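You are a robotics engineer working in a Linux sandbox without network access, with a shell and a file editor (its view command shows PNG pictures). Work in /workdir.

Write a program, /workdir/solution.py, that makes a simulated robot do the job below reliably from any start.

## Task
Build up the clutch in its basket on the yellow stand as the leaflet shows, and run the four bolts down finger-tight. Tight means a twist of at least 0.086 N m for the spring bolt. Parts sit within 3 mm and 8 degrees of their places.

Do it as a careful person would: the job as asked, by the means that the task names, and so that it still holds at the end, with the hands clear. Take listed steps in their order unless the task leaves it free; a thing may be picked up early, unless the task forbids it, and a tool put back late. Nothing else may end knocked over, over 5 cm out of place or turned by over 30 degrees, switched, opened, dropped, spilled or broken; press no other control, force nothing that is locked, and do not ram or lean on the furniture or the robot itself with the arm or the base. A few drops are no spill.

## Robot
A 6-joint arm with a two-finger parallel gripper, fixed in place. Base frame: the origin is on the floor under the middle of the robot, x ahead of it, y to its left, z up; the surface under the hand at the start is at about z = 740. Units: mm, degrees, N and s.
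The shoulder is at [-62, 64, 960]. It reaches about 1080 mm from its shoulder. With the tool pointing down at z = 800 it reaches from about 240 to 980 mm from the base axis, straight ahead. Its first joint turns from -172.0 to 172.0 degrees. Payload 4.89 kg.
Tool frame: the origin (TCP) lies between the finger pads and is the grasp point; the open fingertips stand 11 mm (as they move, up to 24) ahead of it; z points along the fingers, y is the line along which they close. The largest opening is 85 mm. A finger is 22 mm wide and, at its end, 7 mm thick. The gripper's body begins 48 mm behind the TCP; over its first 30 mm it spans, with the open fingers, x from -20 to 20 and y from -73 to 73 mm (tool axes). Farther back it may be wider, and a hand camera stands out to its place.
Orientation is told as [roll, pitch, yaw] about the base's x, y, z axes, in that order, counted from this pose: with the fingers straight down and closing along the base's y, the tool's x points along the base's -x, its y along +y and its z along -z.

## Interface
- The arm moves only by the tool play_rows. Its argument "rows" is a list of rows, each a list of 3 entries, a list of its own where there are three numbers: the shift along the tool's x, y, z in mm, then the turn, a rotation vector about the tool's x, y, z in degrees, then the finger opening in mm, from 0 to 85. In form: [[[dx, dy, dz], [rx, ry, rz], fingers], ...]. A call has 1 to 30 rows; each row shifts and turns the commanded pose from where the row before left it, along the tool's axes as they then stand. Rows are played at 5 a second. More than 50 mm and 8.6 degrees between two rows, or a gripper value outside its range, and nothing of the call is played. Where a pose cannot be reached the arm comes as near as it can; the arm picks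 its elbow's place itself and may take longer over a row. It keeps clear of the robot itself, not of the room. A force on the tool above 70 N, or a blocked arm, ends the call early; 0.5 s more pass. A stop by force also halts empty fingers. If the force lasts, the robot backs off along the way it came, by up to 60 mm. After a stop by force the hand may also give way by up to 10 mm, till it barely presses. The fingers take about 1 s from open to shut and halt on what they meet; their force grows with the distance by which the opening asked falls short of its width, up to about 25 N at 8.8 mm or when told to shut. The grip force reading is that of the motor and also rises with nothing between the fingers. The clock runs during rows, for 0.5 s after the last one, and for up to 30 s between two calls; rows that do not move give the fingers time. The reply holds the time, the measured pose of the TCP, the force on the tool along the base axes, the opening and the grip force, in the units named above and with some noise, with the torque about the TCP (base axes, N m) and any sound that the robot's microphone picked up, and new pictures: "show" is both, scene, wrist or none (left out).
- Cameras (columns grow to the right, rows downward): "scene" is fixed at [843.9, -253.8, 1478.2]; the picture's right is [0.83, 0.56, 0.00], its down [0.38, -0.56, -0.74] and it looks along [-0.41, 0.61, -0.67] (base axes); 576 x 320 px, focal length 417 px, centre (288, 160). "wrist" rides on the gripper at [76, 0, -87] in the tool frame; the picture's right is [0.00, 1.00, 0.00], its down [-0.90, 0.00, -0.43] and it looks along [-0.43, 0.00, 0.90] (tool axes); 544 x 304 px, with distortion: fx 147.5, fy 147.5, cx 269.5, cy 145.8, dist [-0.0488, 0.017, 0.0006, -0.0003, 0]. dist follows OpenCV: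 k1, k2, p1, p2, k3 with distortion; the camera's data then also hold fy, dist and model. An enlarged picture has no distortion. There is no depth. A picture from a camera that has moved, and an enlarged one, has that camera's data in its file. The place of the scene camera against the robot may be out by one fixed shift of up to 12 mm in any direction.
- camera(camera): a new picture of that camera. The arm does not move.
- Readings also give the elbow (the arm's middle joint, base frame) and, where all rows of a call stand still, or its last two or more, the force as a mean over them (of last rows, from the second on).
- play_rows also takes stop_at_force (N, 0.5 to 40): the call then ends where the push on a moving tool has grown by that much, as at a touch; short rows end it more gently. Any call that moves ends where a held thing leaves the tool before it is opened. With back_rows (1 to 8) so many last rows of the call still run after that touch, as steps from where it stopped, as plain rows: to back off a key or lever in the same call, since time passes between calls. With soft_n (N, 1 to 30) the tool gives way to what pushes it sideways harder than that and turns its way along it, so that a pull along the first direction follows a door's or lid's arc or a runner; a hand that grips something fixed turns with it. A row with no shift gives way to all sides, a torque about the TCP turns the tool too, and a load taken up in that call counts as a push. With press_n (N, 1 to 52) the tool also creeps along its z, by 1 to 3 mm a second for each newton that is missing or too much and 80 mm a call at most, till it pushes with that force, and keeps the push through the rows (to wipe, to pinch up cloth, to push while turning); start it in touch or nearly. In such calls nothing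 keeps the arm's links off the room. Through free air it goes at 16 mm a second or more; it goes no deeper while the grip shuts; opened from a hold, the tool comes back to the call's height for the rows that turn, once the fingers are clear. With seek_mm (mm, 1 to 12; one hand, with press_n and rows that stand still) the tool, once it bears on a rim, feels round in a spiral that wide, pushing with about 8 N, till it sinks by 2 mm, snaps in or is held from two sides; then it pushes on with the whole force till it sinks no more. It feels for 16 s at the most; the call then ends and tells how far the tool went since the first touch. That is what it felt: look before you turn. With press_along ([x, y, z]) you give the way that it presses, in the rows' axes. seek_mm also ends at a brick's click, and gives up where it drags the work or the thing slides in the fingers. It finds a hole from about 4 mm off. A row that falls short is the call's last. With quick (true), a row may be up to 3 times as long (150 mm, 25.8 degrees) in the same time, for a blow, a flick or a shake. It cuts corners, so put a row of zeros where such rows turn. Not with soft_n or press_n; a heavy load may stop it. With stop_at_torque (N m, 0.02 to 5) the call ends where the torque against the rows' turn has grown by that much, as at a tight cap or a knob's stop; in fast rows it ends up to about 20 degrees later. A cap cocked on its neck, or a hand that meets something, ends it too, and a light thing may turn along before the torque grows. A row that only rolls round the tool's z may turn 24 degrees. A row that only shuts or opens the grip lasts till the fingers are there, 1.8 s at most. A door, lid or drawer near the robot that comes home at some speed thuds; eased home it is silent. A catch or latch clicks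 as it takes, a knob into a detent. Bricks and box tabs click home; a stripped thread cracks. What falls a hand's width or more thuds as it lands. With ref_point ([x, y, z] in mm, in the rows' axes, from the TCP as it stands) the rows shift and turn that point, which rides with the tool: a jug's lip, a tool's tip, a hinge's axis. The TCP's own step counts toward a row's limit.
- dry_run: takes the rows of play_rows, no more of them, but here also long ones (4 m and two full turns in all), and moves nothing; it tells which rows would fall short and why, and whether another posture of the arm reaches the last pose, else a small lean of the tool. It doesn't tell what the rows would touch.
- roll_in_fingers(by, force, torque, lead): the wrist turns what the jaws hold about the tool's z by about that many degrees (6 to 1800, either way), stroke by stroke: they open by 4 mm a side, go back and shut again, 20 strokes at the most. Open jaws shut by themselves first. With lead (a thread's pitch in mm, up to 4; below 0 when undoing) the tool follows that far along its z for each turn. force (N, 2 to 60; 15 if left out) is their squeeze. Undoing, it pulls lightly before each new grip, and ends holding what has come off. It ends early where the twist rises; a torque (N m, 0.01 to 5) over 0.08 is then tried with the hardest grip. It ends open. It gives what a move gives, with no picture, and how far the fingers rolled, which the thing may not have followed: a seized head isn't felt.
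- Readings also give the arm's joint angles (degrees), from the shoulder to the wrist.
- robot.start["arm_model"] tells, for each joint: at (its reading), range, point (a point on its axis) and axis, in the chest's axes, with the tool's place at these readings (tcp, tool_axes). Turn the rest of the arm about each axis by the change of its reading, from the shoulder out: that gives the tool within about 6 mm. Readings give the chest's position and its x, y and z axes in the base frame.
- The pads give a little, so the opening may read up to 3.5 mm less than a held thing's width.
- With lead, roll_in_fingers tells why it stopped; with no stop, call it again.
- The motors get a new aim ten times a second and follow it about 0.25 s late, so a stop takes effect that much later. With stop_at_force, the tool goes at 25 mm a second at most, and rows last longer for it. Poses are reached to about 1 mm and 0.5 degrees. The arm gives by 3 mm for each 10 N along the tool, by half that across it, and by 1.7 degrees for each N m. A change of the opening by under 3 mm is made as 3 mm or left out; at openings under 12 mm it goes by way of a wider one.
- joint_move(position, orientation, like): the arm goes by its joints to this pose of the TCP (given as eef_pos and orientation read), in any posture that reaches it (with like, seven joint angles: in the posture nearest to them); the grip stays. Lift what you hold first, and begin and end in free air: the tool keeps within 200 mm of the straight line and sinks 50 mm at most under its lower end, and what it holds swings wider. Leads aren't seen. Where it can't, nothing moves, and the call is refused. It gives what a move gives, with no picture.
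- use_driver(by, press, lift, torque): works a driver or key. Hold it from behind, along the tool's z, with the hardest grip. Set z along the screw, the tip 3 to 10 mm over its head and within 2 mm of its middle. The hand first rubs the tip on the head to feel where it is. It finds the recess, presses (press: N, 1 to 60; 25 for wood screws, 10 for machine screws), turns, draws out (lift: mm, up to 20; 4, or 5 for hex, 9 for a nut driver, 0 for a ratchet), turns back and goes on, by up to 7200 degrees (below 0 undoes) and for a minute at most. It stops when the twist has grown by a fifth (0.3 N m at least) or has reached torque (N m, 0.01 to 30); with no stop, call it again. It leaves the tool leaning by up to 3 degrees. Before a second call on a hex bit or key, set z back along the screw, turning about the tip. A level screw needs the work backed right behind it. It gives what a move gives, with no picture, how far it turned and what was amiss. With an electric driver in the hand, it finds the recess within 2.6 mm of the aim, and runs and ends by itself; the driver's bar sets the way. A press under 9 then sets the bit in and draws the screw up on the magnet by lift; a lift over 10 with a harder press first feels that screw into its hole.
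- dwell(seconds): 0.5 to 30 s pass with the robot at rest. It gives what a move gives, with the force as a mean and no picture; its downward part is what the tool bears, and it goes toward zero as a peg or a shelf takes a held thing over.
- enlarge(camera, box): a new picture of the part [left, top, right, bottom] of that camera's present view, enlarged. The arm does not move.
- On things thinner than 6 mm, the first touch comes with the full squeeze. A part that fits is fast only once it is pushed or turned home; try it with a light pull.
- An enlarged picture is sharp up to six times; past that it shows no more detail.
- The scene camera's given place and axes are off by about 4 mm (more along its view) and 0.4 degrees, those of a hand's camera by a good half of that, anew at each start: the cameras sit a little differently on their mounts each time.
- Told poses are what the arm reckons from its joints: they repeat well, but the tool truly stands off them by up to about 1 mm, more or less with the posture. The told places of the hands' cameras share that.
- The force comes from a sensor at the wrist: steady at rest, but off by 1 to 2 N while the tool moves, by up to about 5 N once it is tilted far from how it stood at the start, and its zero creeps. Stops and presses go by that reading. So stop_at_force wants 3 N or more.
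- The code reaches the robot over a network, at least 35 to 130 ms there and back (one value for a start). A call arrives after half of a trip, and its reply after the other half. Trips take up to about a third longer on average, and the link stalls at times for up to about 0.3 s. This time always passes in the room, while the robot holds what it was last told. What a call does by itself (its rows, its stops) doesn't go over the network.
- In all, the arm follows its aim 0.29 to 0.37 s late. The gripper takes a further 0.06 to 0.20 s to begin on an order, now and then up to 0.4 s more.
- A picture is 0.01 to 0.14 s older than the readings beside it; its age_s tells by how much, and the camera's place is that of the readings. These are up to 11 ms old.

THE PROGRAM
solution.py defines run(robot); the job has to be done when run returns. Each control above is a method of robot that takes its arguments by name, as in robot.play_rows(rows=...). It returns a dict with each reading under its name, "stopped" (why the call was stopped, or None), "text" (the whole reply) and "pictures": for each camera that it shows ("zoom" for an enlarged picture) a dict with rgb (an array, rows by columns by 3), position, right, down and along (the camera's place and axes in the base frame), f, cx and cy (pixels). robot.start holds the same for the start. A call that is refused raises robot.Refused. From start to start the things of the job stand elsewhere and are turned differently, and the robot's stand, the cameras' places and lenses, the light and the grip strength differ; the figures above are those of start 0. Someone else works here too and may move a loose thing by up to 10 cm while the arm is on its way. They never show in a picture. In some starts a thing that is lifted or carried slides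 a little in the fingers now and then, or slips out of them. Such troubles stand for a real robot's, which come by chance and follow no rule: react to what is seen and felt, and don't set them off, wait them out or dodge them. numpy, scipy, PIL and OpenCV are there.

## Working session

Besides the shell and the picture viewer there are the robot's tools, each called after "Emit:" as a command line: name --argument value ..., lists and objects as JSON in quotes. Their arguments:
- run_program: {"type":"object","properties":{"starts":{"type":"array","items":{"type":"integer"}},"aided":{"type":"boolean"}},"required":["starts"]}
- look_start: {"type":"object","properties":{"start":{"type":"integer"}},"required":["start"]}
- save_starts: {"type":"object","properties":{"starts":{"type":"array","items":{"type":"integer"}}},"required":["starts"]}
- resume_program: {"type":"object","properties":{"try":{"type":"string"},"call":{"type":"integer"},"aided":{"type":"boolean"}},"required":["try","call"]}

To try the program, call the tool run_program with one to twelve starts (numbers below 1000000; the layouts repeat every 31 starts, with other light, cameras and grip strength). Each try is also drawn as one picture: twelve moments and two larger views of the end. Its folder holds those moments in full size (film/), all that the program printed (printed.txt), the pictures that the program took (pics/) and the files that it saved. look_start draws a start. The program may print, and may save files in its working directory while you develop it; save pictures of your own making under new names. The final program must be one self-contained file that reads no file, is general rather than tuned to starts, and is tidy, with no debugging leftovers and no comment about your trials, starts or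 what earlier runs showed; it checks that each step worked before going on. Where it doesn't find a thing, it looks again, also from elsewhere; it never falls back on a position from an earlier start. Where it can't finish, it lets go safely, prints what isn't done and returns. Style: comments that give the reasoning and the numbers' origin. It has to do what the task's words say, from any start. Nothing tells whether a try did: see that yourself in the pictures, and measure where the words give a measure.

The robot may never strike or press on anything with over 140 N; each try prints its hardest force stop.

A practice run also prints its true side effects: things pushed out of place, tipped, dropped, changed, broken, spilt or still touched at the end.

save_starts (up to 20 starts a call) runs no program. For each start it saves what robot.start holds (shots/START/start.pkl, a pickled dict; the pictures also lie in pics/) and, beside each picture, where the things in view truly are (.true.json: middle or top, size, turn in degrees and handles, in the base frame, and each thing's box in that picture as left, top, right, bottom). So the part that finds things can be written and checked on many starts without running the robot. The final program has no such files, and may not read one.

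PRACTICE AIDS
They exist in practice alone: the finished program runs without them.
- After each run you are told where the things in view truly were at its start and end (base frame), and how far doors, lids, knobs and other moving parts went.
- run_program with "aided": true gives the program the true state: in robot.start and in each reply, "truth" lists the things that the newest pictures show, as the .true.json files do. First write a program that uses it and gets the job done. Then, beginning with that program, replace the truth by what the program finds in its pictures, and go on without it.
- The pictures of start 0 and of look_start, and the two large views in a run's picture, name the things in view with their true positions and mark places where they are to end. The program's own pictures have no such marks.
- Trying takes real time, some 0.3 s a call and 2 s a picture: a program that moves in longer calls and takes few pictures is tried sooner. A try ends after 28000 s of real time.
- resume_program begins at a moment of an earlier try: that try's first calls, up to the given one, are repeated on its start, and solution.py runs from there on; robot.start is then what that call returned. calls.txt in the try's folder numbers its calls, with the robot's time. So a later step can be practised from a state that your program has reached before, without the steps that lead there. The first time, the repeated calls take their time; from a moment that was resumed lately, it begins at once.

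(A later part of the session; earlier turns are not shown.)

```bash
cd /workdir; cat src/a_core.py
```

```text
from functools import partial
from itertools import product

import cv2
import numpy as np
from scipy.optimize import least_squares
from scipy.spatial import ConvexHull, cKDTree
from scipy.spatial.transform import Rotation

X, Y, Z = np.eye(3)


# ---------------------------------------------------------------- poses

def unit(v):
    return v / (np.linalg.norm(v, axis=-1, keepdims=True) + 1e-12)


def spin(vector):
    """The rotation matrix of a rotation vector in degrees."""
    return Rotation.from_rotvec(vector, degrees=True).as_matrix()


def spin_of(R):
    return Rotation.from_matrix(R).as_rotvec(degrees=True)


def pose(p=(0, 0, 0), R=np.eye(3)):
    T = np.eye(4)
    T[:3, :3], T[:3, 3] = R, p
    return T


def inverse(T):
    return pose(-T[:3, :3].T @ T[:3, 3], T[:3, :3].T)


def carry(T, points):
    return np.asarray(points, float) @ T[:3, :3].T + T[:3, 3]


def shifted(T, by):
    return pose(T[:3, 3] + by, T[:3, :3])


def level(p, yaw=0.0):
    return pose(p, spin(yaw * Z))


def heading(yaw):
    return np.array([np.cos(np.radians(yaw)), np.sin(np.radians(yaw)), 0.0])


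def bearing(v):
    return float(np.degrees(np.arctan2(v[1], v[0])))


def wrap(angle, period=360.0):
    return (angle + period / 2) % period - period / 2


def angle_between(a, b):
    return float(np.degrees(np.arctan2(np.linalg.norm(np.cross(a, b)), np.dot(a, b))))


def swing(a, b):
    """The shortest rotation that takes direction a to direction b."""
    axis = np.cross(a, b)
    return spin(unit(axis if np.linalg.norm(axis) > 1e-9 else X) * angle_between(a, b))


def tilt_of(T):
    return angle_between(T[:3, 2], Z)


def yaw_of(T):
    return bearing(swing(T[:3, 2], Z) @ T[:3, 0])


def apart(a, b):
    """Distance on the level."""
    return float(np.hypot(a[0] - b[0], a[1] - b[1]))


DOWN = np.diag([-1.0, 1.0, -1.0])      # the tool's axes at orientation [0, 0, 0]


def pointing(yaw, lean=0.0):
    """Tool axes with the camera looking along yaw; lean swings the fingertips that way."""
    return spin(yaw * Z) @ DOWN @ spin(-lean * Y)


# ---------------------------------------------------------------- the arm

# Lengths between the joints, read off arm_model.
UPPER_ARM, FOREARM, WRIST_ASIDE, WRIST_LENGTH, TOOL_LENGTH = 425.0, 392.0, 133.5, 100.0, 242.0


def tip_reach(opening):
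    """How far the fingertips stand ahead of the TCP. They ride on 57 mm links, which
    gives the stated 11 mm when open and 24 mm when shut."""
    return 24.3 - 57.15 + np.sqrt(57.15 ** 2 - (opening / 2 - 5.2) ** 2)


class Trouble(Exception):
    """A step did not work out; whoever catches it looks again and retries."""


class Arm:
    """T is the tool's measured pose, aim the commanded one, from which rows count. Both are
    taken midway between the pads, which stand at pads in the told tool frame."""

    def __init__(self, robot):
        self.robot, self.pads = robot, np.eye(4)
        self.shoulder = np.add(robot.start["chest position"], robot.start["arm_model"]["point"][0])
        self.read(robot.start)
        self.aim, self.opening = self.T, min(85.0, self.width)

    def read(self, reply):
        R = Rotation.from_euler("xyz", reply["orientation"], degrees=True).as_matrix() @ DOWN
        self.T, self.width = pose(reply["eef_pos"], R) @ self.pads, reply["gripper_width"]
        self.force = np.array(reply["wrist_force"], float)
        return reply

    @property
    def p(self):
        return self.T[:3, 3].copy()

    def play(self, path, rest=1, **options):
        """Goes through the poses of path and rests for some rows. Returns why it stopped, or None."""
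        path = list(path) + [path[-1] if path else self.aim] * rest
        for i in range(0, len(path), 30):
            poses = [self.aim] + path[i:i + 30]
            steps = [self.pads @ inverse(a) @ b @ inverse(self.pads) for a, b in zip(poses, poses[1:])]
            reply = self.read(self.robot.play_rows(
                rows=[[s[:3, 3].tolist(), spin_of(s[:3, :3]).tolist(), float(self.opening)] for s in steps],
                **options))
            short = any(name.startswith("out of reach") for name in reply)
            self.aim = self.T if short or reply["stopped"] else poses[-1]
            if "left the tool" in (reply["stopped"] or ""):
                raise Trouble("the part slipped out of the fingers")
            if reply["stopped"]:
                return reply["stopped"]
            if short:
                raise Trouble("a pose was out of reach")
        return None

    def leg(self, a, b, step):
        """Poses from a (left out) to b, eased at both ends. The turn about the vertical
        goes the way round that the last joint's range of +-175 degrees allows."""
        def parts(T):
            lean = swing(-Z, T[:3, 2])
            azimuth = self.azimuth(T[:3, 3])
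            yaw = azimuth + wrap(bearing(-(lean.T @ T[:3, 0])) - azimuth)
            return spin_of(lean), yaw
        (lean_a, yaw_a), (lean_b, yaw_b) = parts(a), parts(b)
        shift = b[:3, 3] - a[:3, 3]
        turn = np.hypot(np.linalg.norm(lean_b - lean_a), yaw_b - yaw_a)
        count = max(1, int(np.ceil(max(np.linalg.norm(shift) / step, turn / 7.6))))
        weights = np.array([0.3, 0.7] + [1.0] * (count - 2) + [0.7, 0.3] if count > 1 else [1.0])
        return [pose(a[:3, 3] + t * shift,
                     spin(lean_a + t * (lean_b - lean_a)) @ pointing(yaw_a + t * (yaw_b - yaw_a)))
                for t in np.cumsum(weights) / weights.sum()]

    def azimuth(self, p):
        """The first joint's angle for a wrist over p."""
        v = np.asarray(p, float) - self.shoulder
        return bearing(v) - np.degrees(np.arcsin(min(1.0, WRIST_ASIDE / np.hypot(v[0], v[1]))))

    def wrist(self, T):
        """Points along the wrist's housings with the tool at T and, if the arm can't do that pose,
        the way toward one that it can do (else None)."""
        centre = T[:3, 3] - TOOL_LENGTH * T[:3, 2]
        azimuth = self.azimuth(centre)
        side = heading(azimuth + 90)
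        knuckle = centre - WRIST_LENGTH * unit(np.cross(T[:3, 2], side))
        forearm = knuckle - WRIST_ASIDE * side
        span = np.linalg.norm(forearm - self.shoulder)
        cosine = np.clip((UPPER_ARM ** 2 + span ** 2 - FOREARM ** 2) / (2 * UPPER_ARM * span), -1, 1)
        forward = 90 - np.degrees(np.arccos(cosine) + np.arctan2(forearm[2] - self.shoulder[2],
                                                                 (forearm - self.shoulder) @ heading(azimuth)))
        points = np.array([centre, (centre + knuckle) / 2, knuckle, (knuckle + forearm) / 2, forearm])
        outward = unit((T[:3, 3] - self.shoulder) * [1, 1, 0])
        # The robot keeps off its own body. By dry_run that stops the first joint at 123 degrees, leaves
        # a span of 168 mm at least, and lets the upper arm lean back by 16 degrees, less past 68.
        if azimuth > 119:
            return points, np.cross(outward, Z)
        if (span < 172 or forward < -14.5 + 0.34 * max(0.0, azimuth - 68)
                or min(apart(centre, self.shoulder), apart(T[:3, 3], self.shoulder)) < 238):
            return points, outward
        return points, -outward if span > UPPER_ARM + FOREARM - 6 else None

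    def reaches(self, T):
        return self.wrist(T)[1] is None

    def within_reach(self, T):
        """T, moved on the level as far as the arm needs."""
        for _ in range(200):
            way = self.wrist(T)[1]
            if way is None:
                break
            T = shifted(T, 3 * way)
        return T

    def move(self, *goals, step=35.0):
        """Moves through free air, skirting what the arm can't reach, and comes to rest."""
        path = []
        for start, goal in zip((self.aim,) + goals, goals):
            for T in map(self.within_reach, self.leg(start, goal, step)):
                last = path[-1] if path else self.aim
                count = int(np.linalg.norm(T[:3, 3] - last[:3, 3]) / 45) + 1
                path += [shifted(T, (last - T)[:3, 3] * i / count) for i in reversed(range(count))]
        why = self.play(path, rest=2)
        if why:
            raise Trouble("a move was cut short: " + why)

    def rise(self, by, step=7.0):
        self.move(shifted(self.aim, by * Z), step=step)

    def move_exactly(self, goal):
        """The joints' play leaves about 0.4 mm, at times 1 mm. They ignore very small steps,
        so a correction goes by way of a point 3 mm higher."""
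        self.move(goal, step=8)
        for _ in range(2):
            if apart(goal[:3, 3], self.p) > 0.45:
                aim = shifted(self.aim, (goal[:3, 3] - self.p) * [0.7, 0.7, 0])
                self.play([shifted(aim, 3 * Z), aim])

    def feel(self, by, force=4.0, step=4.0):
        """Moves by that vector unless it touches something; tells whether it did."""
        count = max(1, int(np.ceil(np.linalg.norm(by) / step)))
        return bool(self.play([shifted(self.aim, np.asarray(by) * (i + 1) / count) for i in range(count)],
                              stop_at_force=force))

    def seek(self, width):
        """Presses down lightly and feels round in a spiral that wide, till what is held sinks in."""
        self.play([], rest=2, press_n=8, seek_mm=width, press_along=(-self.T[2, :3]).tolist())
        self.aim = self.T

    def fingers(self, opening):
        self.opening = float(np.clip(opening, 0, 85))
        self.play([])
        return self.width


# ---------------------------------------------------------------- cameras

CAMERA_AT = np.array([76.0, 0.0, -87.0])      # the hand camera in the tool frame
CAMERA_AXES = np.array([[0, 1, 0], [-0.9029, 0, -0.4299], [-0.4299, 0, 0.9029]])


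def camera_pose(picture):
    u, _, vt = np.linalg.svd(np.array([picture["right"], picture["down"], picture["along"]]).T)
    return pose(picture["position"], u @ vt)


def ramp(x, low, high):
    return np.clip((x - low) / (high - low), 0, 1)


def materials(rgb, white):
    """How much each pixel looks like each material, from 0 to 1.

    Shade leaves a = log(G/R) and b = log(B/G) alone. Against the basket's grey floor
    (a, b) is about: wood (-0.16, -0.27), table (0.22, 0.14), pressure plate (0.33, 0.39),
    friction lining (-0.39, -0.29), stand (-0.17, -0.8), bolts (-0.25, -1.1), springs (-1.2, 0).
    The ramps lie halfway between these.
    """
    logs = np.log((rgb + 3) / white)
    a, b = logs[..., 1] - logs[..., 0], logs[..., 2] - logs[..., 1]
    red = ramp(-a, 0.55, 0.85)
    glare = 0.3 * ramp(rgb[..., 1], 205, 250)      # clipping turns a highlight on brass pale
    sheen = 0.7 * np.clip(a + 0.1, 0, 0.2)         # brass that mirrors the table turns olive
    gold = ramp(glare + sheen - b, 0.5, 0.72) * (1 - red)
    grey = ramp(np.hypot(a - 0.01, 0.6 * (b - 0.06)), 0.16, 0.1)
    light = rgb.mean(2) / np.percentile(rgb.mean(2), 75)
    return {"red": red, "gold": gold, "grey": grey,
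            "dark": np.maximum(grey * ramp(light, 1.05, 0.8), ramp(light, 0.48, 0.36) * (1 - gold) * (1 - red)),
            "wood": ramp(-a, 0.02, 0.08) * ramp(-b, 0.08, 0.18) * (1 - gold) * (1 - red),
            "lining": ramp(-a, 0.24, 0.32) * (1 - red) * (1 - gold),
            "blue": ramp(b, 0.22, 0.3) * ramp(a, 0.12, 0.22)}


class View:
    """An undistorted picture. mount = [shift, turn] in the camera's own axes mends its told pose."""

    def __init__(self, picture, mount=np.zeros(6), white=np.ones(3), hand=None, opening=85.0):
        self.rgb = picture["rgb"]
        self.smooth = cv2.GaussianBlur(self.rgb.astype(np.float32), (0, 0), 0.8)
        self.hue = materials(self.smooth, white.astype(np.float32))
        self.f, self.centre = picture["f"], np.array([picture["cx"], picture["cy"]])
        self.told = camera_pose(picture)
        self.hand, self.opening = hand, opening
        self.mend(mount)

    def mend(self, mount):
        self.eye = carry(self.told, mount[:3])
        self.axes = spin(mount[3:]) @ self.told[:3, :3].T

    def scale(self, point):
        """Pixels to the millimetre at that point."""
        return self.f / ((np.asarray(point, float) - self.eye) @ self.axes[2])

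    def project(self, points):
        q = (np.asarray(points, float) - self.eye) @ self.axes.T
        return q[..., :2] / np.maximum(q[..., 2:], 1.0) * self.f + self.centre

    def ray(self, pixels):
        q = (np.asarray(pixels, float) - self.centre) / self.f
        return unit(np.concatenate([q, np.ones(q.shape[:-1] + (1,))], -1) @ self.axes)

    def at_height(self, pixels, z):
        d = self.ray(pixels)
        return self.eye + d * (z - self.eye[2]) / d[..., 2:]

    def sees(self, points, margin=3):
        """Which points lie in the picture and not behind a finger or the gripper's body."""
        uv = self.project(points)
        height, width = self.rgb.shape[:2]
        seen = ((uv >= margin) & (uv < [width - 1 - margin, height - 1 - margin])).all(-1)
        if self.hand is not None:
            back = inverse(self.hand)
            eye = carry(back, self.eye)
            ray = carry(back, points) - eye
            ray[np.abs(ray) < 1e-9] = 1e-9
            for low, high in hand_boxes(self.opening):
                a, b = (low - 0.3 - eye) / ray, (high + 0.3 - eye) / ray
                enter, leave = np.minimum(a, b).max(-1), np.maximum(a, b).min(-1)
                seen &= ~((enter < leave) & (enter > 0) & (enter < 1))
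        return seen

    def cover(self, points):
        """1 for the pixels within the points' outline, else 0."""
        hull = cv2.convexHull(np.int32(np.clip(self.project(points), -9999, 9999).round()))
        return cv2.fillConvexPoly(np.zeros(self.rgb.shape[:2], np.float32), hull, 1.0)

    def sample(self, image, pixels):
        pixels = np.asarray(pixels, np.float32)
        return cv2.remap(image, pixels[..., 0], pixels[..., 1], cv2.INTER_LINEAR,
                         borderMode=cv2.BORDER_REPLICATE)


def hand_boxes(opening):
    """Pads, finger backs, links and body as boxes (low, high) in the tool frame."""
    gap, tip = opening / 2, tip_reach(opening)
    boxes = [([-38, -38, -100], [38, 38, -48])]
    for side in (1, -1):
        for half, inner, outer, rear, front in ((11, gap, gap + 7, tip - 38, tip),
                                                (8, gap + 7, gap + 12, tip - 38, tip - 10),
                                                (8, gap + 7, gap + 18, tip - 38, tip - 16),
                                                (20, min(gap, 10), gap + 22, -60, tip - 38),
                                                (14, gap + 22, max(gap + 31, 62), -70, tip - 50)):
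            y = sorted((side * inner, side * outer))
            boxes.append(([-half, y[0], rear], [half, y[1], front]))
    return np.array(boxes, float)


def corners_of(low, high):
    return np.where([[i & 1, i & 2, i & 4] for i in range(8)], high, low)


class Eyes:
    def __init__(self, arm):
        self.arm = arm
        self.mount, self.white = np.zeros(6), np.ones(3)
        self.told = arm.robot.start["pictures"]["wrist"]
        # The arm may still creep after a move's reply, so a picture's own camera pose says
        # best where the hand was. The start, where all is at rest, ties the two together.
        self.hand_from_camera = inverse(camera_pose(self.told)) @ arm.T

    def look(self, point, radius):
        """An enlarged hand-camera picture that holds a ball of that radius about point."""
        told = self.told
        height, width = told["rgb"].shape[:2]
        q = CAMERA_AXES @ (carry(inverse(self.arm.T), point) - CAMERA_AT) - self.mount[:3]
        middle = q[:2] / q[2] * told["f"] + [told["cx"], told["cy"]]
        half = radius * told["f"] * np.linalg.norm(q) / q[2] ** 2
        half = float(np.clip(half, height / 12, height / 2))      # six times is the most that is sharp
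        middle = np.clip(middle, half, [width - half, height - half])
        reply = self.arm.robot.enlarge(camera="wrist", box=[*(middle - half).tolist(), *(middle + half).tolist()])
        picture = reply["pictures"]["zoom"]
        self.arm.T = camera_pose(picture) @ self.hand_from_camera @ self.arm.pads
        return View(picture, self.mount, self.white, self.arm.T, self.arm.width)

    def find_pads(self, view):
        """The pads stand up to 1.5 mm to one side of the told TCP; a view of the fingertips shows how far."""
        hand, view.hand = view.hand, None
        gap, tip, edges = view.opening / 2, tip_reach(view.opening), []
        for side in (-1, 1):      # a fingertip's flank that faces the camera, within its chamfers
            inner, outer = ([9.2, side * (gap + y), tip] for y in (1.95, 7.1))
            edges += [line(inner, outer, 5), line(inner - 9 * Z, inner, 8), line(outer - 9 * Z, outer, 8)]
        T, share = best([fit([view], np.vstack(edges), hand @ pose(y * Y), [1, 1, 0.01, 0.01, 0.01, 0.01],
                             (1.2, 0.8, 0.5), about=tip * Z, close=0.15) for y in (-1, 0, 1)])
        if share > 0.4:
            step = pose((inverse(hand) @ T)[1, 3] * Y)
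            self.arm.pads, self.arm.T, self.arm.aim = (T @ step for T in (self.arm.pads, self.arm.T, self.arm.aim))


# ---------------------------------------------------------------- fitting edge models
# A model is an array of rows [point, tangent], in the part's own frame.

def arc(radius, z, count=48, centre=(0, 0), span=(0, 360)):
    a = np.radians(span[0] + (np.arange(count) + 0.5) / count * (span[1] - span[0]))
    return np.c_[centre[0] + radius * np.cos(a), centre[1] + radius * np.sin(a), np.full(count, z),
                 -np.sin(a), np.cos(a), np.zeros(count)]


def line(a, b, count=4):
    a, b = np.array(a, float), np.array(b, float)
    t = (np.arange(count)[:, None] + 0.5) / count
    return np.c_[a + (b - a) * t, np.tile(unit(b - a), (count, 1))]


def placed(T, edges):
    return np.c_[carry(T, edges[:, :3]), edges[:, 3:] @ T[:3, :3].T]


def repeated(times, *edges, first=0.0):
    return np.vstack([placed(level((0, 0, 0), first + 360 * i / times), np.vstack(edges)) for i in range(times)])


def find_edges(view, edges, reach, mask=None):
    """The likeliest edge within reach (pixels) of each edge point: its pixel, its normal and
    whether there is one. An edge is any step in colour or, given a mask, the way out of that."""
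    uv = view.project(edges[:, :3])
    along = unit(view.project(edges[:, :3] + 0.01 * edges[:, 3:]) - uv)
    normal = np.c_[along[:, 1], -along[:, 0]]
    offsets = np.arange(-np.ceil(reach) - 1, np.ceil(reach) + 1.01, 0.5)
    track = uv[:, None] + offsets[:, None] * normal[:, None]
    values = sum(view.sample(view.smooth if mask is None else mask, track + side * along[:, None])
                 for side in (-1.5, 0, 1.5)) / 3
    step = values[:, :-2] - values[:, 2:]
    step = np.linalg.norm(step, axis=2) if mask is None else np.maximum(30 * step, 0)
    offsets, inner = offsets[1:-1], step[:, 1:-1]
    peak = (inner >= step[:, :-2]) & (inner > step[:, 2:]) & (inner > 3.0)      # 3 levels: above the grain
    merit = np.where(peak, np.sqrt(inner) * np.exp(-0.5 * (offsets[1:-1] / (0.6 * reach)) ** 2), 0)
    i, k = np.arange(len(uv)), merit.argmax(1) + 1
    bend = step[i, k - 1] - 2 * step[i, k] + step[i, k + 1] - 1e-9
    found = offsets[k] + np.clip(0.25 * (step[i, k - 1] - step[i, k + 1]) / bend, -0.5, 0.5)
    return uv + found[:, None] * normal, normal, merit.max(1) > 0


def fit(views, model, T, spread, reaches=(3.0, 1.5, 0.8, 0.5), masks=None, about=(0, 0, 0), close=0.35):
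    """Refines pose T so that the model (an array, or a function of view and pose) lies on the edges.

    spread: how far T is trusted, [mm along x, y, z, degrees about x, y, z] at the model's point about.
    reaches: how far edges are sought in each round, in mm.
    Returns the pose and the share of the visible edge points that have an edge within close (mm).
    """
    first, weight, share = T, 1 / np.array(spread, float), 0.0
    for reach in reaches:
        matches, visible = [], 0
        for view, mask in zip(views, masks or [None] * len(views)):
            edges = model(view, T) if callable(model) else model
            edges = edges[view.sees(carry(T, edges[:, :3]))]
            if len(edges) < 4:
                continue
            scale = view.scale(carry(T, about))
            pixels = max(2.0, reach * scale)
            target, normal, found = find_edges(view, placed(T, edges), pixels, mask)
            matches.append((view, edges[found, :3], target[found], normal[found], max(0.5, pixels / 5), scale))
            visible += len(edges)
        if not matches:
            return T, 0.0
        for _ in range(6):
            middle = carry(T, about)
            H = np.diag(weight ** 2)
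            g = -H @ np.r_[middle - carry(first, about), spin_of(T[:3, :3] @ first[:3, :3].T)]
            share = 0.0
            for view, points, target, normal, noise, scale in matches:
                world = carry(T, points)
                q = (world - view.eye) @ view.axes.T
                miss = ((target - q[:, :2] / q[:, 2:] * view.f - view.centre) * normal).sum(1)
                slope = (np.c_[normal, -(normal * q[:, :2]).sum(1) / q[:, 2]] * view.f / q[:, 2:]) @ view.axes
                J = np.c_[slope, np.radians(np.cross(world - middle, slope))]
                # Cauchy weights; neighbouring points err alike, so each counts as a tenth.
                w = 0.1 / (noise ** 2 + miss ** 2)
                H, g = H + (J.T * w) @ J, g + (J.T * w) @ miss
                share += (np.abs(miss) < max(1.0, close * scale)).sum() / visible
            step = np.linalg.solve(H, g)
            T = pose(middle + step[:3], spin(step[3:])) @ shifted(T, -middle)
    return T, share


def best(fits):
    return max(fits, key=lambda fit: fit[1])


def distinct(fits, count):
    """The best poses of [(pose, merit)], leaving out those within 2 mm and 2 degrees of a better one."""
    chosen = []
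    for T, _ in sorted(fits, key=lambda fit: -fit[1]):
        if len(chosen) < count and all(np.linalg.norm((T - other)[:3, 3]) > 2
                                       or np.linalg.norm(spin_of(T[:3, :3] @ other[:3, :3].T)) > 2 for other in chosen):
            chosen.append(T)
    return chosen


# ---------------------------------------------------------------- pictures seen from straight above

class Plan:
    """A square grid, onto which pictures are laid. It is level unless given another axis."""

    def __init__(self, centre, half, cell, axis=Z):
        ticks = np.arange(-half, half + cell / 2, cell)
        self.cell, self.xy = cell, np.dstack(np.meshgrid(ticks, ticks)) + centre[:2]
        self.tipped = pose(centre, swing(Z, axis)) @ pose(-centre)
        self.blind = np.zeros(self.xy.shape[:2], bool)      # cells to be taken as unseen

    def points(self, z):
        return carry(self.tipped, np.dstack([self.xy, np.full(self.xy.shape[:2], z)]))

    def offsets(self, radius):
        """The x and y of a kernel's cells."""
        ticks = np.arange(-int(radius / self.cell), int(radius / self.cell) + 1) * self.cell
        return np.meshgrid(ticks, ticks)

    def lay(self, views, z, layer):
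        """layer(view) at height z, each cell from the nearest view, and which cells were seen."""
        points = self.points(z)
        laid, nearest = None, np.full(points.shape[:2], np.inf)
        for view in views:
            distance = np.where(view.sees(points), np.linalg.norm(points - view.eye, axis=2), np.inf)
            image = view.sample(layer(view), np.clip(view.project(points), -9, 9999))
            laid = image if laid is None else laid
            laid[distance < nearest] = image[distance < nearest]
            nearest = np.minimum(nearest, distance)
        return laid, np.float32(np.isfinite(nearest) & ~self.blind)

    def mean(self, image, seen, kernel, least=0.7):
        """The kernel's weighted mean about every cell; it fades where under least of it was seen."""
        kernel = (kernel / np.abs(kernel).sum()).astype(np.float32)
        total, share = (cv2.filter2D(a.astype(np.float32), -1, k, borderType=cv2.BORDER_CONSTANT)
                        for a, k in ((image * seen, kernel), (seen, np.abs(kernel))))
        return total / np.maximum(share, least)

    def band(self, inner, outer):
        r = np.hypot(*self.offsets(outer))
        return (r >= inner) & (r <= outer)

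    def circles(self, rgb, seen, radii):
        """About every cell, how well the picture's edges run along circles of these radii (up to 1)."""
        logs = np.log(rgb + 10)
        gx, gy = (cv2.Sobel(logs, cv2.CV_32F, *order, scale=1 / 8) for order in ((1, 0), (0, 1)))
        cos, sin, size = (cv2.GaussianBlur(t.sum(2), (0, 0), 0.8)
                          for t in (gx ** 2 - gy ** 2, 2 * gx * gy, gx ** 2 + gy ** 2))
        size += 0.03 ** 2                                   # the wood's grain stays under 3 % a cell
        x, y = self.offsets(max(radii) + 2 * self.cell)
        ring = sum(np.exp(-((np.hypot(x, y) - r) / self.cell) ** 2) for r in radii)
        twice = 2 * np.arctan2(y, x)
        return np.pi / 4 * (self.mean(cos / size, seen, ring * np.cos(twice))
                            + self.mean(sin / size, seen, ring * np.sin(twice)))

    def peaks(self, score, least, spacing):
        """[(score, xy)] of the local maxima, best first."""
        side = 2 * int(spacing / self.cell) + 1
        cells = np.argwhere((score >= least) & (score >= cv2.dilate(score, np.ones((side, side)))))
        return sorted(((float(score[i, j]), self.xy[i, j]) for i, j in cells), key=lambda peak: -peak[0])
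```

```bash
cd /workdir; cat src/b_parts.py
```

```text
# ---------------------------------------------------------------- the parts
# All sizes were measured in enlarged pictures. A part's frame has its origin in the middle
# of its underside and z along its axis; the stand's and the boards' origins lie on the table.

TABLE = 740.0
BOARD_HALF, BOARD_TOP = 150.0, 9.0
STAND_TOP, GEAR_TOP, FLOOR, SHAFT_TOP, RIM = 12.0, 22.0, 26.0, 46.0, 52.0      # heights over the table
POST_CIRCLE, POST_TOP, DRUM_TOP = 26.0, 47.0, 21.0                             # the hub's measures

SURE = 0.45      # the share of a model's edges that tells a part from clutter, which reaches 0.3
PLAY = 2.5       # how far off its seat a seated part may seem to be; one that has caught stands 6 mm high or more

POSTS = [POST_CIRCLE * heading(yaw) for yaw in range(45, 360, 90)]

BOARD_EDGES = repeated(4, line([BOARD_HALF, -145, BOARD_TOP], [BOARD_HALF, 145, BOARD_TOP], 40))
STAND_EDGES = repeated(4, line([74.6, -70, STAND_TOP], [74.6, 70, STAND_TOP], 20))
SHAFT_EDGES = repeated(4, line([5.45, -4, SHAFT_TOP], [5.45, 4, SHAFT_TOP], 8))
POST_EDGES = repeated(4, *[arc(r, POST_TOP, 16, (POST_CIRCLE, 0)) for r in (3.15, 4.5)], first=45)
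BOSS_EDGES = np.vstack([arc(10.2, 22, 24), arc(5.4, 22, 16)])


def shell(profile, centre=(0, 0), spacing=2.0):
    """Points on the surface that a profile [(radius, z), ...] sweeps about the vertical."""
    stations = [line([r0, 0, z0], [r1, 0, z1], int(np.hypot(r1 - r0, z1 - z0) / spacing))[:, [0, 2]]
                for (r0, z0), (r1, z1) in zip(profile, profile[1:])]
    return np.vstack([arc(r, z, int(2 * np.pi * r / spacing) + 1, centre)[:, :3]
                      for r, z in np.vstack([profile] + stations)])


def sheet(corner, a, b, spacing=2.0):
    """Points on the parallelogram that the vectors a and b span from corner."""
    s, t = np.meshgrid(*[np.linspace(0, 1, int(np.linalg.norm(v) / spacing) + 2) for v in (a, b)])
    return corner + np.outer(s, a) + np.outer(t, b)


class Grip:
    """A way to hold a part. H is the part's pose in the tool frame, width its width between
    the pads and opening the one to come down with. Only a hold for_seat serves to fit the part."""

    def __init__(self, kind, part, tool, width, opening, merit=0.0, for_seat=True, rough=False):
        self.kind, self.part, self.tool, self.H = kind, part, tool, inverse(tool) @ part
        self.width, self.opening, self.merit, self.for_seat, self.rough = width, opening, merit, for_seat, rough
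        self.beyond = 0.0      # how much deeper the fingers may go, to find the top that the part lies on


class Disc:
    """A large round part. It is spotted by its circles and colours and placed by its edges."""
    window = 85.0            # how much of the surroundings a close look shows
    period = 45.0            # it looks the same after a turn by this
    least, count = 0.4, 1    # the lowest score worth a close look (a clear view gives about 1); how many there are
    rests, rolls, leans = (), (0,), (0 * Y, 6 * Y, -6 * Y, 12 * Y, -12 * Y)

    @property
    def middle(self):
        return self.face * Z

    def rate(self, plan, view, z, zones=None):
        """zones: (colour, inner and outer radius, its share that counts nothing, and fully)."""
        rgb, seen = plan.lay([view], z, lambda v: v.smooth)
        score = np.maximum(plan.circles(rgb, seen, self.circles), 0)
        for hue, inner, outer, low, high in self.zones[:zones]:
            layer = view.sample(view.hue[hue], np.clip(view.project(plan.points(z)), -9, 9999))
            score *= ramp(plan.mean(layer, seen, plan.band(inner, outer)), low, high)
        return score

    def refit(self, views, T, spread, reaches=(3.0, 1.5, 0.8, 0.5)):
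        return fit(views, self.edges, T, spread, reaches)

    def snap(self, views, T, spread):
        return self.refit(views, T, spread, (2.0, 1.0, 0.5))

    def rough_grips(self, T):
        return []

    def from_above(self, T, tips, yaw, width, merit=0.0):
        """Holds along the part's axis, with the shut fingertips about the part's point tips.
        At the limits of the arm's reach the hand has to lean a little."""
        return [Grip(self, T, T @ pose(tips, pointing(yaw) @ spin(lean)) @ pose(-tip_reach(width) * Z),
                     width, width + 10, merit - 0.6 * np.linalg.norm(lean)) for lean in self.leans]

    def thin_grips(self, T, point, yaw, width):
        """On its rails or pedestal the fingertips reach well below a thin part. If it has come
        to lie on a bare top, they go down till they touch that."""
        grips = self.from_above(T, point + 0.6 * Z, yaw, width, -4.0)
        for grip in grips:
            grip.beyond = 2.5
        return grips + [grip for depth in (2, 1) for grip in self.from_above(T, point - depth * Z, yaw, width, depth)]

    def locate(self, views, near, ground, within=28.0):
        """Pose and share. It is sought lying level first and, failing that, tilted by up to 56 degrees."""
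        found = self.search(views, near, within, [Z], self.radius / 40, np.arange(-16, 17, 4.0))
        if found[1] < 0.7:
            axes = [axis for axis in directions(8) if axis[2] > 0.55]
            found = best([found, self.search(views, near, within, axes, self.radius / 22, np.arange(-24, 25, 6.0))])
        return found

    def search(self, views, near, within, axes, cell, heights):
        """The views agree on its circles only in their true plane. The likeliest planes are
        fitted to the edges that run all round; then the turn is tried in small steps."""
        guesses = []
        for axis in axes:
            plan = Plan(near, self.radius + within, cell, axis)
            for z in heights + near[2]:
                score = sum(self.rate(plan, view, z, zones=1) for view in views)
                guesses += [(plan.tipped @ pose([*xy, z - self.face]), s) for s, xy in plan.peaks(score, 0.1, 10)[:1]]
        fits = [fit(views, self.rims, T, [3, 3, 4, 5, 5, 0.01], (4, 2, 1)) for T in distinct(guesses, 14)]
        tries = [self.refit(views, T @ level((0, 0, 0), yaw), [1, 1, 1, 1, 1, 4], (2, 1))
                 for T in distinct(fits, 3) for yaw in np.arange(0, self.period, 3.0)]
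        return best([(pose(near), 0.0)] + [self.refit(views, T, [3, 3, 4, 5, 5, 4], (1.5, 0.8, 0.5))
                                           for T in distinct(tries, 4)])


class Washer(Disc):
    name, radius, height, face = "thrust washer", 19.0, 2.0, 2.0
    window, period = 45.0, 1.0
    circles, zones = (11.3, 18.95), [("wood", 13, 17, 0.9, 0.5), ("red", 0, 17, 0.2, 0.05)]
    rims = edges = np.vstack([arc(18.95, 2), arc(11.3, 2, 36)])
    body = shell([(11.3, 2), (19, 2)])

    def grips(self, T):
        """Across its rim. Between the basket's wall and the shaft that takes a narrow opening, off the middle."""
        grips = []
        for yaw in range(0, 360, 15):
            grips += self.thin_grips(T @ level((0, 0, 0), yaw), 0 * Z, 90, 38.0)
            for aside in (-7, 7):
                for grip in self.thin_grips(T @ level((0, 0, 0), yaw), aside * Y, 90, 38.0):
                    grip.opening, grip.merit = 43.0, grip.merit - 9
                    grips.append(grip)
        return grips


class Hub(Disc):
    name, radius, height, face = "hub", 52.0, POST_TOP, 4.0
    period, rolls = 90.0, (0, -2, 2, -4, 4)      # a fit can catch on the wrong ones of the posts' circles
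    circles, zones = (52.0,), [("grey", 43, 50, 0.3, 0.7), ("grey", 0, 36, 0.4, 0.7)]
    rims = np.vstack([arc(52, 4, 64), arc(34.9, DRUM_TOP, 48)])
    edges = np.vstack([rims, POST_EDGES])
    body = np.vstack([shell([(0, 4), (52, 4)], spacing=4), shell([(35, DRUM_TOP), (42, DRUM_TOP)], spacing=3)]
                     + [shell([(5.5, 22), (5.5, POST_TOP), (3, POST_TOP)], post[:2]) for post in POSTS])

    def grips(self, T):
        """Across two opposite posts, 16 mm down from their tops."""
        return [grip for yaw in range(45, 360, 90) for grip in self.from_above(T, (POST_TOP - 16) * Z, yaw, 63.0)]


class Ring(Disc):
    leans, rolls = Disc.leans + (5 * X, -5 * X), (0, -2.5, 2.5)

    @property
    def rims(self):
        return np.vstack([arc(r, self.face, 64) for r in self.circles])

    def refit(self, views, T, spread, reaches=(3.0, 1.5, 0.8, 0.5)):
        """In the basket the edges of the rings below show too, so the face has to be the right one:
        70 % of a friction plate's looks like lining, and none of a steel plate's."""
        T, share = Disc.refit(self, views, T, spread, reaches)
        face = carry(T, arc(47.7, self.face, 96)[:, :3])
        lining = np.concatenate([view.sample(view.hue["lining"], view.project(face)[None])[0, view.sees(face)]
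                                 for view in views])
        return T, share * ramp(abs(lining.sum() / max(1, len(lining)) - self.lining), 0.45, 0.25)

    def grips(self, T):
        """A ring is wider than the hand opens, so its wall is pinched, at a tab or a notch.
        The inner pad, 22 mm wide, bears on the bore with its two edges."""
        inner = np.sqrt(self.circles[0] ** 2 - 11 ** 2)
        return [grip for yaw in range(0, 360, 45) for side in (-90, 90) for grip in self.thin_grips(
            T, (inner + self.radius) / 2 * heading(yaw + side), yaw, self.radius - inner)]


class FrictionPlate(Ring):
    name, radius, height, face = "friction plate", 59.3, 3.0, 3.0
    circles, count, lining = (42.7, 52.7), 3, 0.7
    edges = np.vstack([arc(42.7, 3, 64), repeated(
        8, arc(52.7, 3, 6, span=(9, 36)), line([59.3, -5, 3], [59.3, 5, 3]),
        *[line([54, y, 3], [58.5, y, 3], 3) for y in (-5.77, 5.77)])])
    body = shell([(42.7, 3), (52.7, 3)], spacing=3)

    def rate(self, plan, view, z, zones=None):
        """By its lining, which covers 60 % of the ring: the grooves between the pads drown the circles."""
        layer, seen = plan.lay([view], z, lambda v: v.hue["lining"])
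        ring, inside, outside = (plan.mean(layer, seen, plan.band(*r)) for r in ((43, 52.5), (33, 42), (54, 63)))
        return (ring - inside - outside) / 0.6


class SteelPlate(Ring):
    name, radius, height, face = "steel plate", 52.3, 2.0, 2.0
    circles, zones = (39.65, 52.3), [("grey", 43, 51, 0.3, 0.7), ("grey", 0, 36, 0.7, 0.4)]
    count, lining = 2, 0.0
    edges = np.vstack([arc(52.3, 2, 64), repeated(
        8, arc(39.65, 2, 6, span=(9, 36)), line([42.7, -3, 2], [42.7, 3, 2]),
        *[line([40, y, 2], [42.2, y, 2], 3) for y in (-4.05, 4.05)])])
    body = shell([(39.7, 2), (52.3, 2)], spacing=3)


class PressurePlate(Disc):
    name, radius, height, face = "pressure plate", 52.0, 22.0, 8.0
    period = 90.0
    circles, zones = (52.0,), [("blue", 0, 50, 0.2, 0.6)]
    rims = np.vstack([arc(52, 8, 64), BOSS_EDGES])
    edges = np.vstack([rims, repeated(4, arc(6.3, 8, 16, (POST_CIRCLE, 0)), first=45)])
    body = shell([(52, 8), (11, 8), (11, 22), (5, 22)], spacing=3)

    def grips(self, T):
        """By the boss, with the fingers between the holes so that the posts pass them."""
        return [grip for yaw in range(0, 360, 90) for grip in self.from_above(T, 11 * Z, yaw, 22.0)]


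class Turned:
    """A small turned part that may lie any way. It is spotted by its colour and placed by its
    outline. pieces: its convex lengths, each as (number of sides, [(radius, z), ...])."""
    window, period, least = 45.0, 15.0, 0.3
    gaps, rolls, creases, flat_ends = 0.0, (0,), np.empty((0, 6)), False

    def __init__(self):
        self.middle = self.height / 2 * Z
        self.corners = [np.vstack([arc(r, z, sides)[:, :3] for r, z in profile]) for sides, profile in self.pieces]
        self.planes = [ConvexHull(corners).equations for corners in self.corners]
        self.body = np.vstack([shell(profile, spacing=1.5) for _, profile in self.pieces])

    def rate(self, plan, view, z):
        """Its colour on the spot, less (by the weight alone) that colour round about."""
        layer, seen = plan.lay([view], z, lambda v: v.hue[self.hue])
        small = 1.0
        if self.hue == "gold":      # a patch far larger than four bolts is some other yellow thing
            _, patches, stats, _ = cv2.connectedComponentsWithStats(np.uint8(layer * seen > 0.3))
            small = stats[patches, cv2.CC_STAT_AREA] * plan.cell ** 2 < 2000
        return (plan.mean(layer * small, seen, plan.band(0, 8))
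                - self.alone * plan.mean(layer, seen, plan.band(17, 26), least=0.2))

    def mask(self, view, point):
        """The part's colour, with the gaps between a spring's coils closed."""
        side = 2 * int(self.gaps * view.scale(point) / 2) + 1
        return cv2.morphologyEx(view.hue[self.hue], cv2.MORPH_CLOSE,
                                cv2.getStructuringElement(cv2.MORPH_ELLIPSE, (side, side)))

    def hulls(self, view, T):
        """Each piece's outline, as points of the part and as pixels."""
        pixels = [view.project(carry(T, corners)).astype(np.float32) for corners in self.corners]
        orders = [cv2.convexHull(uv, returnPoints=False)[:, 0] for uv in pixels]
        return [(corners[order], uv[order]) for corners, uv, order in zip(self.corners, pixels, orders)]

    def crossed(self, view, T, edges, both_ways):
        """For which edge points the line of sight runs through the part: in front of the
        point, or with both_ways anywhere. Grazing it by under 0.2 mm doesn't count."""
        rays, crossed = unit(carry(inverse(T), view.eye) - edges[:, :3]), False
        for planes in self.planes:
            slope = rays @ planes[:, :3].T + 1e-9
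            at = -(edges[:, :3] @ planes[:, :3].T + planes[:, 3] + 0.2) / slope
            enter, leave = np.where(slope < 0, at, -1e9).max(1), np.where(slope > 0, at, 1e9).min(1)
            crossed = crossed | (enter < leave) & (both_ways | (leave > 0))
        return crossed

    def rims(self, view, T):
        return np.vstack([loop(points) for points, _ in self.hulls(view, T)])

    def outline(self, view, T):
        edges = self.rims(view, T)
        return edges[~self.crossed(view, T, edges, True)]

    def visible(self, view, T):
        edges = np.vstack([self.rims(view, T), self.creases])
        return edges[~self.crossed(view, T, edges, False)]

    def refit(self, views, T, spread, reaches=(3.0, 1.5, 0.8)):
        """First to the colour's outline, which nothing else imitates, then to the sharper edges."""
        masks = [self.mask(view, carry(T, self.middle)) for view in views]
        T, share = fit(views, self.outline, T, spread, reaches, masks, self.middle, close=0.7)
        if not len(self.creases):
            return T, share
        T, sharp = fit(views, self.visible, T, spread, (1.2, 0.8, 0.5), about=self.middle)
        return T, (share + sharp) / 2

    def snap(self, views, T, spread):
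        """From close by. The sharp edges alone are better where more of its colour lies behind it."""
        if not len(self.creases):
            return self.refit(views, T, spread, (2.0, 1.0, 0.6))
        return fit(views, self.visible, T, spread, (1.5, 0.8, 0.5), about=self.middle)

    def template(self, view, T, middle, scale):
        """Weights, on a millimetre grid, that reward colour inside the outline and none round it."""
        fine = np.zeros((147, 147), np.uint8)
        for _, uv in self.hulls(view, T):
            cv2.fillConvexPoly(fine, np.int32(16 * (3 * (uv - middle) / scale + 73)), 1, shift=4)
        inside = cv2.resize(np.float32(fine), (49, 49), interpolation=cv2.INTER_AREA)
        around = cv2.dilate(inside, np.ones((5, 5))) - inside
        return inside / (2 * self.radius * self.height) - 0.15 * around / around.sum()

    def locate(self, views, near, ground):
        """Pose and share. Each direction of the axis gives a template that is slid over the views;
        the best few are fitted. Poses that float over the ground or sink into it are marked down."""
        steps = np.arange(-15, 15.1, 1.5)
        spots = near + np.stack(np.meshgrid(steps, steps, np.arange(-18, 18.1, 1.5)), -1).reshape(-1, 3)
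        heights, crops = spots[:, 2] - ground(spots), []
        for view in views:
            scale, middle = view.scale(near), view.project(near)
            grid = middle + scale * np.dstack(np.meshgrid(np.arange(-55, 56), np.arange(-55, 56)))
            crop = view.sample(cv2.GaussianBlur(self.mask(view, near), (0, 0), scale / 2), grid)
            crops.append((view, scale, middle, 2 * crop - 1))

        def merit(R, spots, heights):
            T, total = pose(near - R @ self.middle, R), 0.0
            for view, scale, middle, crop in crops:
                response = cv2.matchTemplate(crop, self.template(view, T, middle, scale), cv2.TM_CCORR)
                total = total + view.sample(response, (view.project(spots) - middle)[None] / scale + 31)[0]
            gap = heights + ((self.body - self.middle) @ R[2]).min()
            return (total / len(views) - 0.15 * ramp(np.abs(gap - 1), 2.5, 7)
                    - 0.3 * ramp(np.hypot(*(spots - near)[:, :2].T), 10, 22))

        tries = []
        for axis in directions(15):
            R = swing(Z, axis)
            merits = merit(R, spots, heights)
            tries.append((merits.max(), pose(spots[merits.argmax()] - R @ self.middle, R)))
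        chosen, fits = [], []
        for _, T in sorted(tries, key=lambda t: -t[0]):
            if len(chosen) < 5 and all(angle_between(T[:3, 2], other[:3, 2]) > 25 for other in chosen):
                chosen.append(T)
        for first in chosen:
            for roll in self.rolls:
                T, share = self.refit(views, first @ level((0, 0, 0), roll), [3, 3, 3, 12, 12, 12], (3, 2, 1.2, 0.8))
                spot = carry(T, [self.middle])
                fits.append((share + merit(T[:3, :3], spot, spot[:, 2] - ground(spot))[0], T, share))
        return max(fits, key=lambda t: t[0])[1:]

    def grips(self, T):
        """Holds across the axis, with the fingers closing on the level and the hand leaning
        in the upright plane through the axis. The pads are slid about over each length that
        can be held; a hold counts by how much of that length they cover."""
        tilt, axis, grips = tilt_of(T), T[:3, 2], []
        if tilt < 8:
            ways = [(yaw, lean) for yaw in range(0, 360, 15) for lean in (0, -15, 15, -30, 30, -45)]
            asides = (0, -4, 4, -8, 8)
        elif tilt > 172:
            ways, asides = [(yaw, lean) for yaw in range(0, 360, 45) for lean in (-50, -30, 0, 30)], (0, -4, 4)
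        else:
            leans = [*range(-60, 41, 10), -min(tilt, 63), min(tilt, 40)]
            ways, asides = [(bearing(axis) + side, lean) for side in (0, 180) for lean in leans], range(-9, 10, 3)
        for rank, (low, high, width) in enumerate(self.holds):
            length = carry(T, np.outer(np.arange(low + 0.25, high, 0.5), Z))
            for yaw, lean in ways:
                R = pointing(yaw, lean)
                along = (length - length.mean(0)) @ R
                proud = (carry(T, self.body) - length.mean(0)) @ R
                proud = proud[np.abs(proud[:, 1]) > width / 2 + 1.2]          # such as the bolt's flange
                # The pads square the part up: its x comes to lie along their closing line.
                held = unit(axis - (axis @ R[:, 1]) * R[:, 1])
                squared = np.array([R[:, 1], np.cross(held, R[:, 1]), held]).T
                part = pose(length.mean(0) - (low + high) / 2 * held, squared)
                askew = angle_between(-R[:, 2], held)
                for aside in asides:
                    for depth in self.depths:
                        covered = 0.5 * ((np.abs(along[:, 0] - aside) < 9.5) & (along[:, 2] < depth - 1.5)).sum()
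                        fouls = (np.abs(proud[:, 0] - aside) < 11.8) & (proud[:, 2] < depth + 0.8)
                        if covered >= min(3.0, high - low) and not fouls.any():
                            tool = pose(length.mean(0) + R @ [aside, 0, depth - tip_reach(width)], R)
                            merit = (0.4 * min(covered, 7) - 0.06 * abs(aside) - 0.01 * (abs(lean) + askew)
                                     - 1.5 * rank)
                            grips.append(Grip(self, part, tool, width, 24.0, merit, rank == 0 and askew <= self.askew
                                              and abs(aside) <= self.aside and depth <= self.deepest))
        return grips

    def rough_grips(self, T):
        """Holds on the part's middle from any side, good enough to carry it to a better place as it lies."""
        grips, middle = [], carry(T, self.middle)
        for yaw, lean in product(range(0, 360, 15), (0, -30, 30, -45, 42, -58)):
            R = pointing(yaw, lean)
            body = (carry(T, self.body) - middle) @ R
            sides = body[[body[:, 1].argmin(), body[:, 1].argmax()]]
            width, centre = sides[1, 1] - sides[0, 1], sides.mean(0)
            skew = np.hypot(*(sides[1] - sides[0])[[0, 2]]) / width
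            if min(angle_between(R[:, 1], T[:3, 2]), angle_between(-R[:, 1], T[:3, 2])) < 8 and self.flat_ends:
                centre, skew = np.zeros(3), 0.0
            for depth in (1.5, 3, 5):
                tool = pose(middle + R @ (centre + (depth - tip_reach(width)) * Z), R)
                grips.append(Grip(self, T, tool, width, width + 8, 0.3 * depth - 3 * skew - 0.01 * abs(lean), False, True))
        return grips


def loop(points):
    """The edges of a closed polygon, a point every 1.3 mm or so."""
    return np.vstack([line(a, b, int(round(np.linalg.norm(b - a) / 1.3)))
                      for a, b in zip(points, np.roll(points, -1, 0))])


def directions(step):
    """Unit vectors all over the sphere, about step degrees apart."""
    return [np.sin(tilt) * heading(yaw) + np.cos(tilt) * Z for tilt in np.radians(np.arange(0, 181, step))
            for yaw in np.linspace(0, 360, max(1, int(360 / step * np.sin(tilt))), endpoint=False)]


# holds: (from, to, width) along the axis, the best first; only that one serves for fitting the
# part, and only with the hand at most askew degrees and aside millimetres off its axis.
# depths: how far the fingertips reach past a hold's middle; for fitting, up to deepest.
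# rests: the tilts at which it stays when put down, from the most useful on.

class Spring(Turned):
    name, count, radius, height, hue, alone, gaps = "spring", 4, 8.8, 24.0, "red", 0.0, 3.5
    pieces = [(32, [(8.8, 0), (8.8, 24)])]
    holds, depths = [(14, 24, 17.6), (4, 20, 17.6)], (1, 3, 5, 7)
    askew, aside, deepest, rests, flat_ends = 8, 4, 7, (0, 90), True

    def grips(self, T):
        """Either end may be the top."""
        ends = (T, T @ pose(self.height * Z, spin(180 * X)))
        return [grip for end in ends if tilt_of(end) < 135 for grip in Turned.grips(self, end)]


class Bolt(Turned):
    name, count, radius, height, hue, alone = "bolt", 4, 9.4, 25.6, "gold", 2.0
    pieces = [(14, [(1.65, 0), (2.9, 1.65), (2.9, 13.9)]), (32, [(9.0, 13.9), (9.4, 15.1), (9.0, 16.4)]),
              (6, [(6.93, 16.4), (6.93, 25.6)])]
    creases, rolls = loop(arc(6.93, 25.6, 6)[:, :3]), (0, 20, 40)
    holds, depths = [(16.4, 25.6, 13.0), (13.9, 16.4, 18.8), (2, 13.5, 6.0)], (0, 1, 2, 3, 4.5, 6)
    askew, aside, deepest = 20, 4, 6
    # It lies on flange and tip at 63 degrees, but tips over onto its head if it lands hard,
    # so it is let go 2 degrees short of that, with the flange already down.
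    rests = (65, 109)


class Pin(Turned):
    name, count, radius, height, hue, alone = "lifter pin", 1, 8.0, 22.0, "dark", 2.0
    pieces = [(16, [(2.8, 0), (4, 1.5), (4, 12)]), (32, [(8, 12), (8, 19.7), (6.8, 22)])]
    creases = arc(6.8, 22, 32)
    holds, depths = [(12, 21, 16.0), (2, 12, 8.0)], (0.5, 2, 3.5, 5)
    askew, aside, deepest, rests = 8, 0, 0.5, (0, 70)


WASHER, HUB, FRICTION, STEEL, PLATE = Washer(), Hub(), FrictionPlate(), SteelPlate(), PressurePlate()
SPRING, BOLT, PIN = Spring(), Bolt(), Pin()
KINDS = [WASHER, HUB, FRICTION, STEEL, PLATE, SPRING, BOLT, PIN]
```

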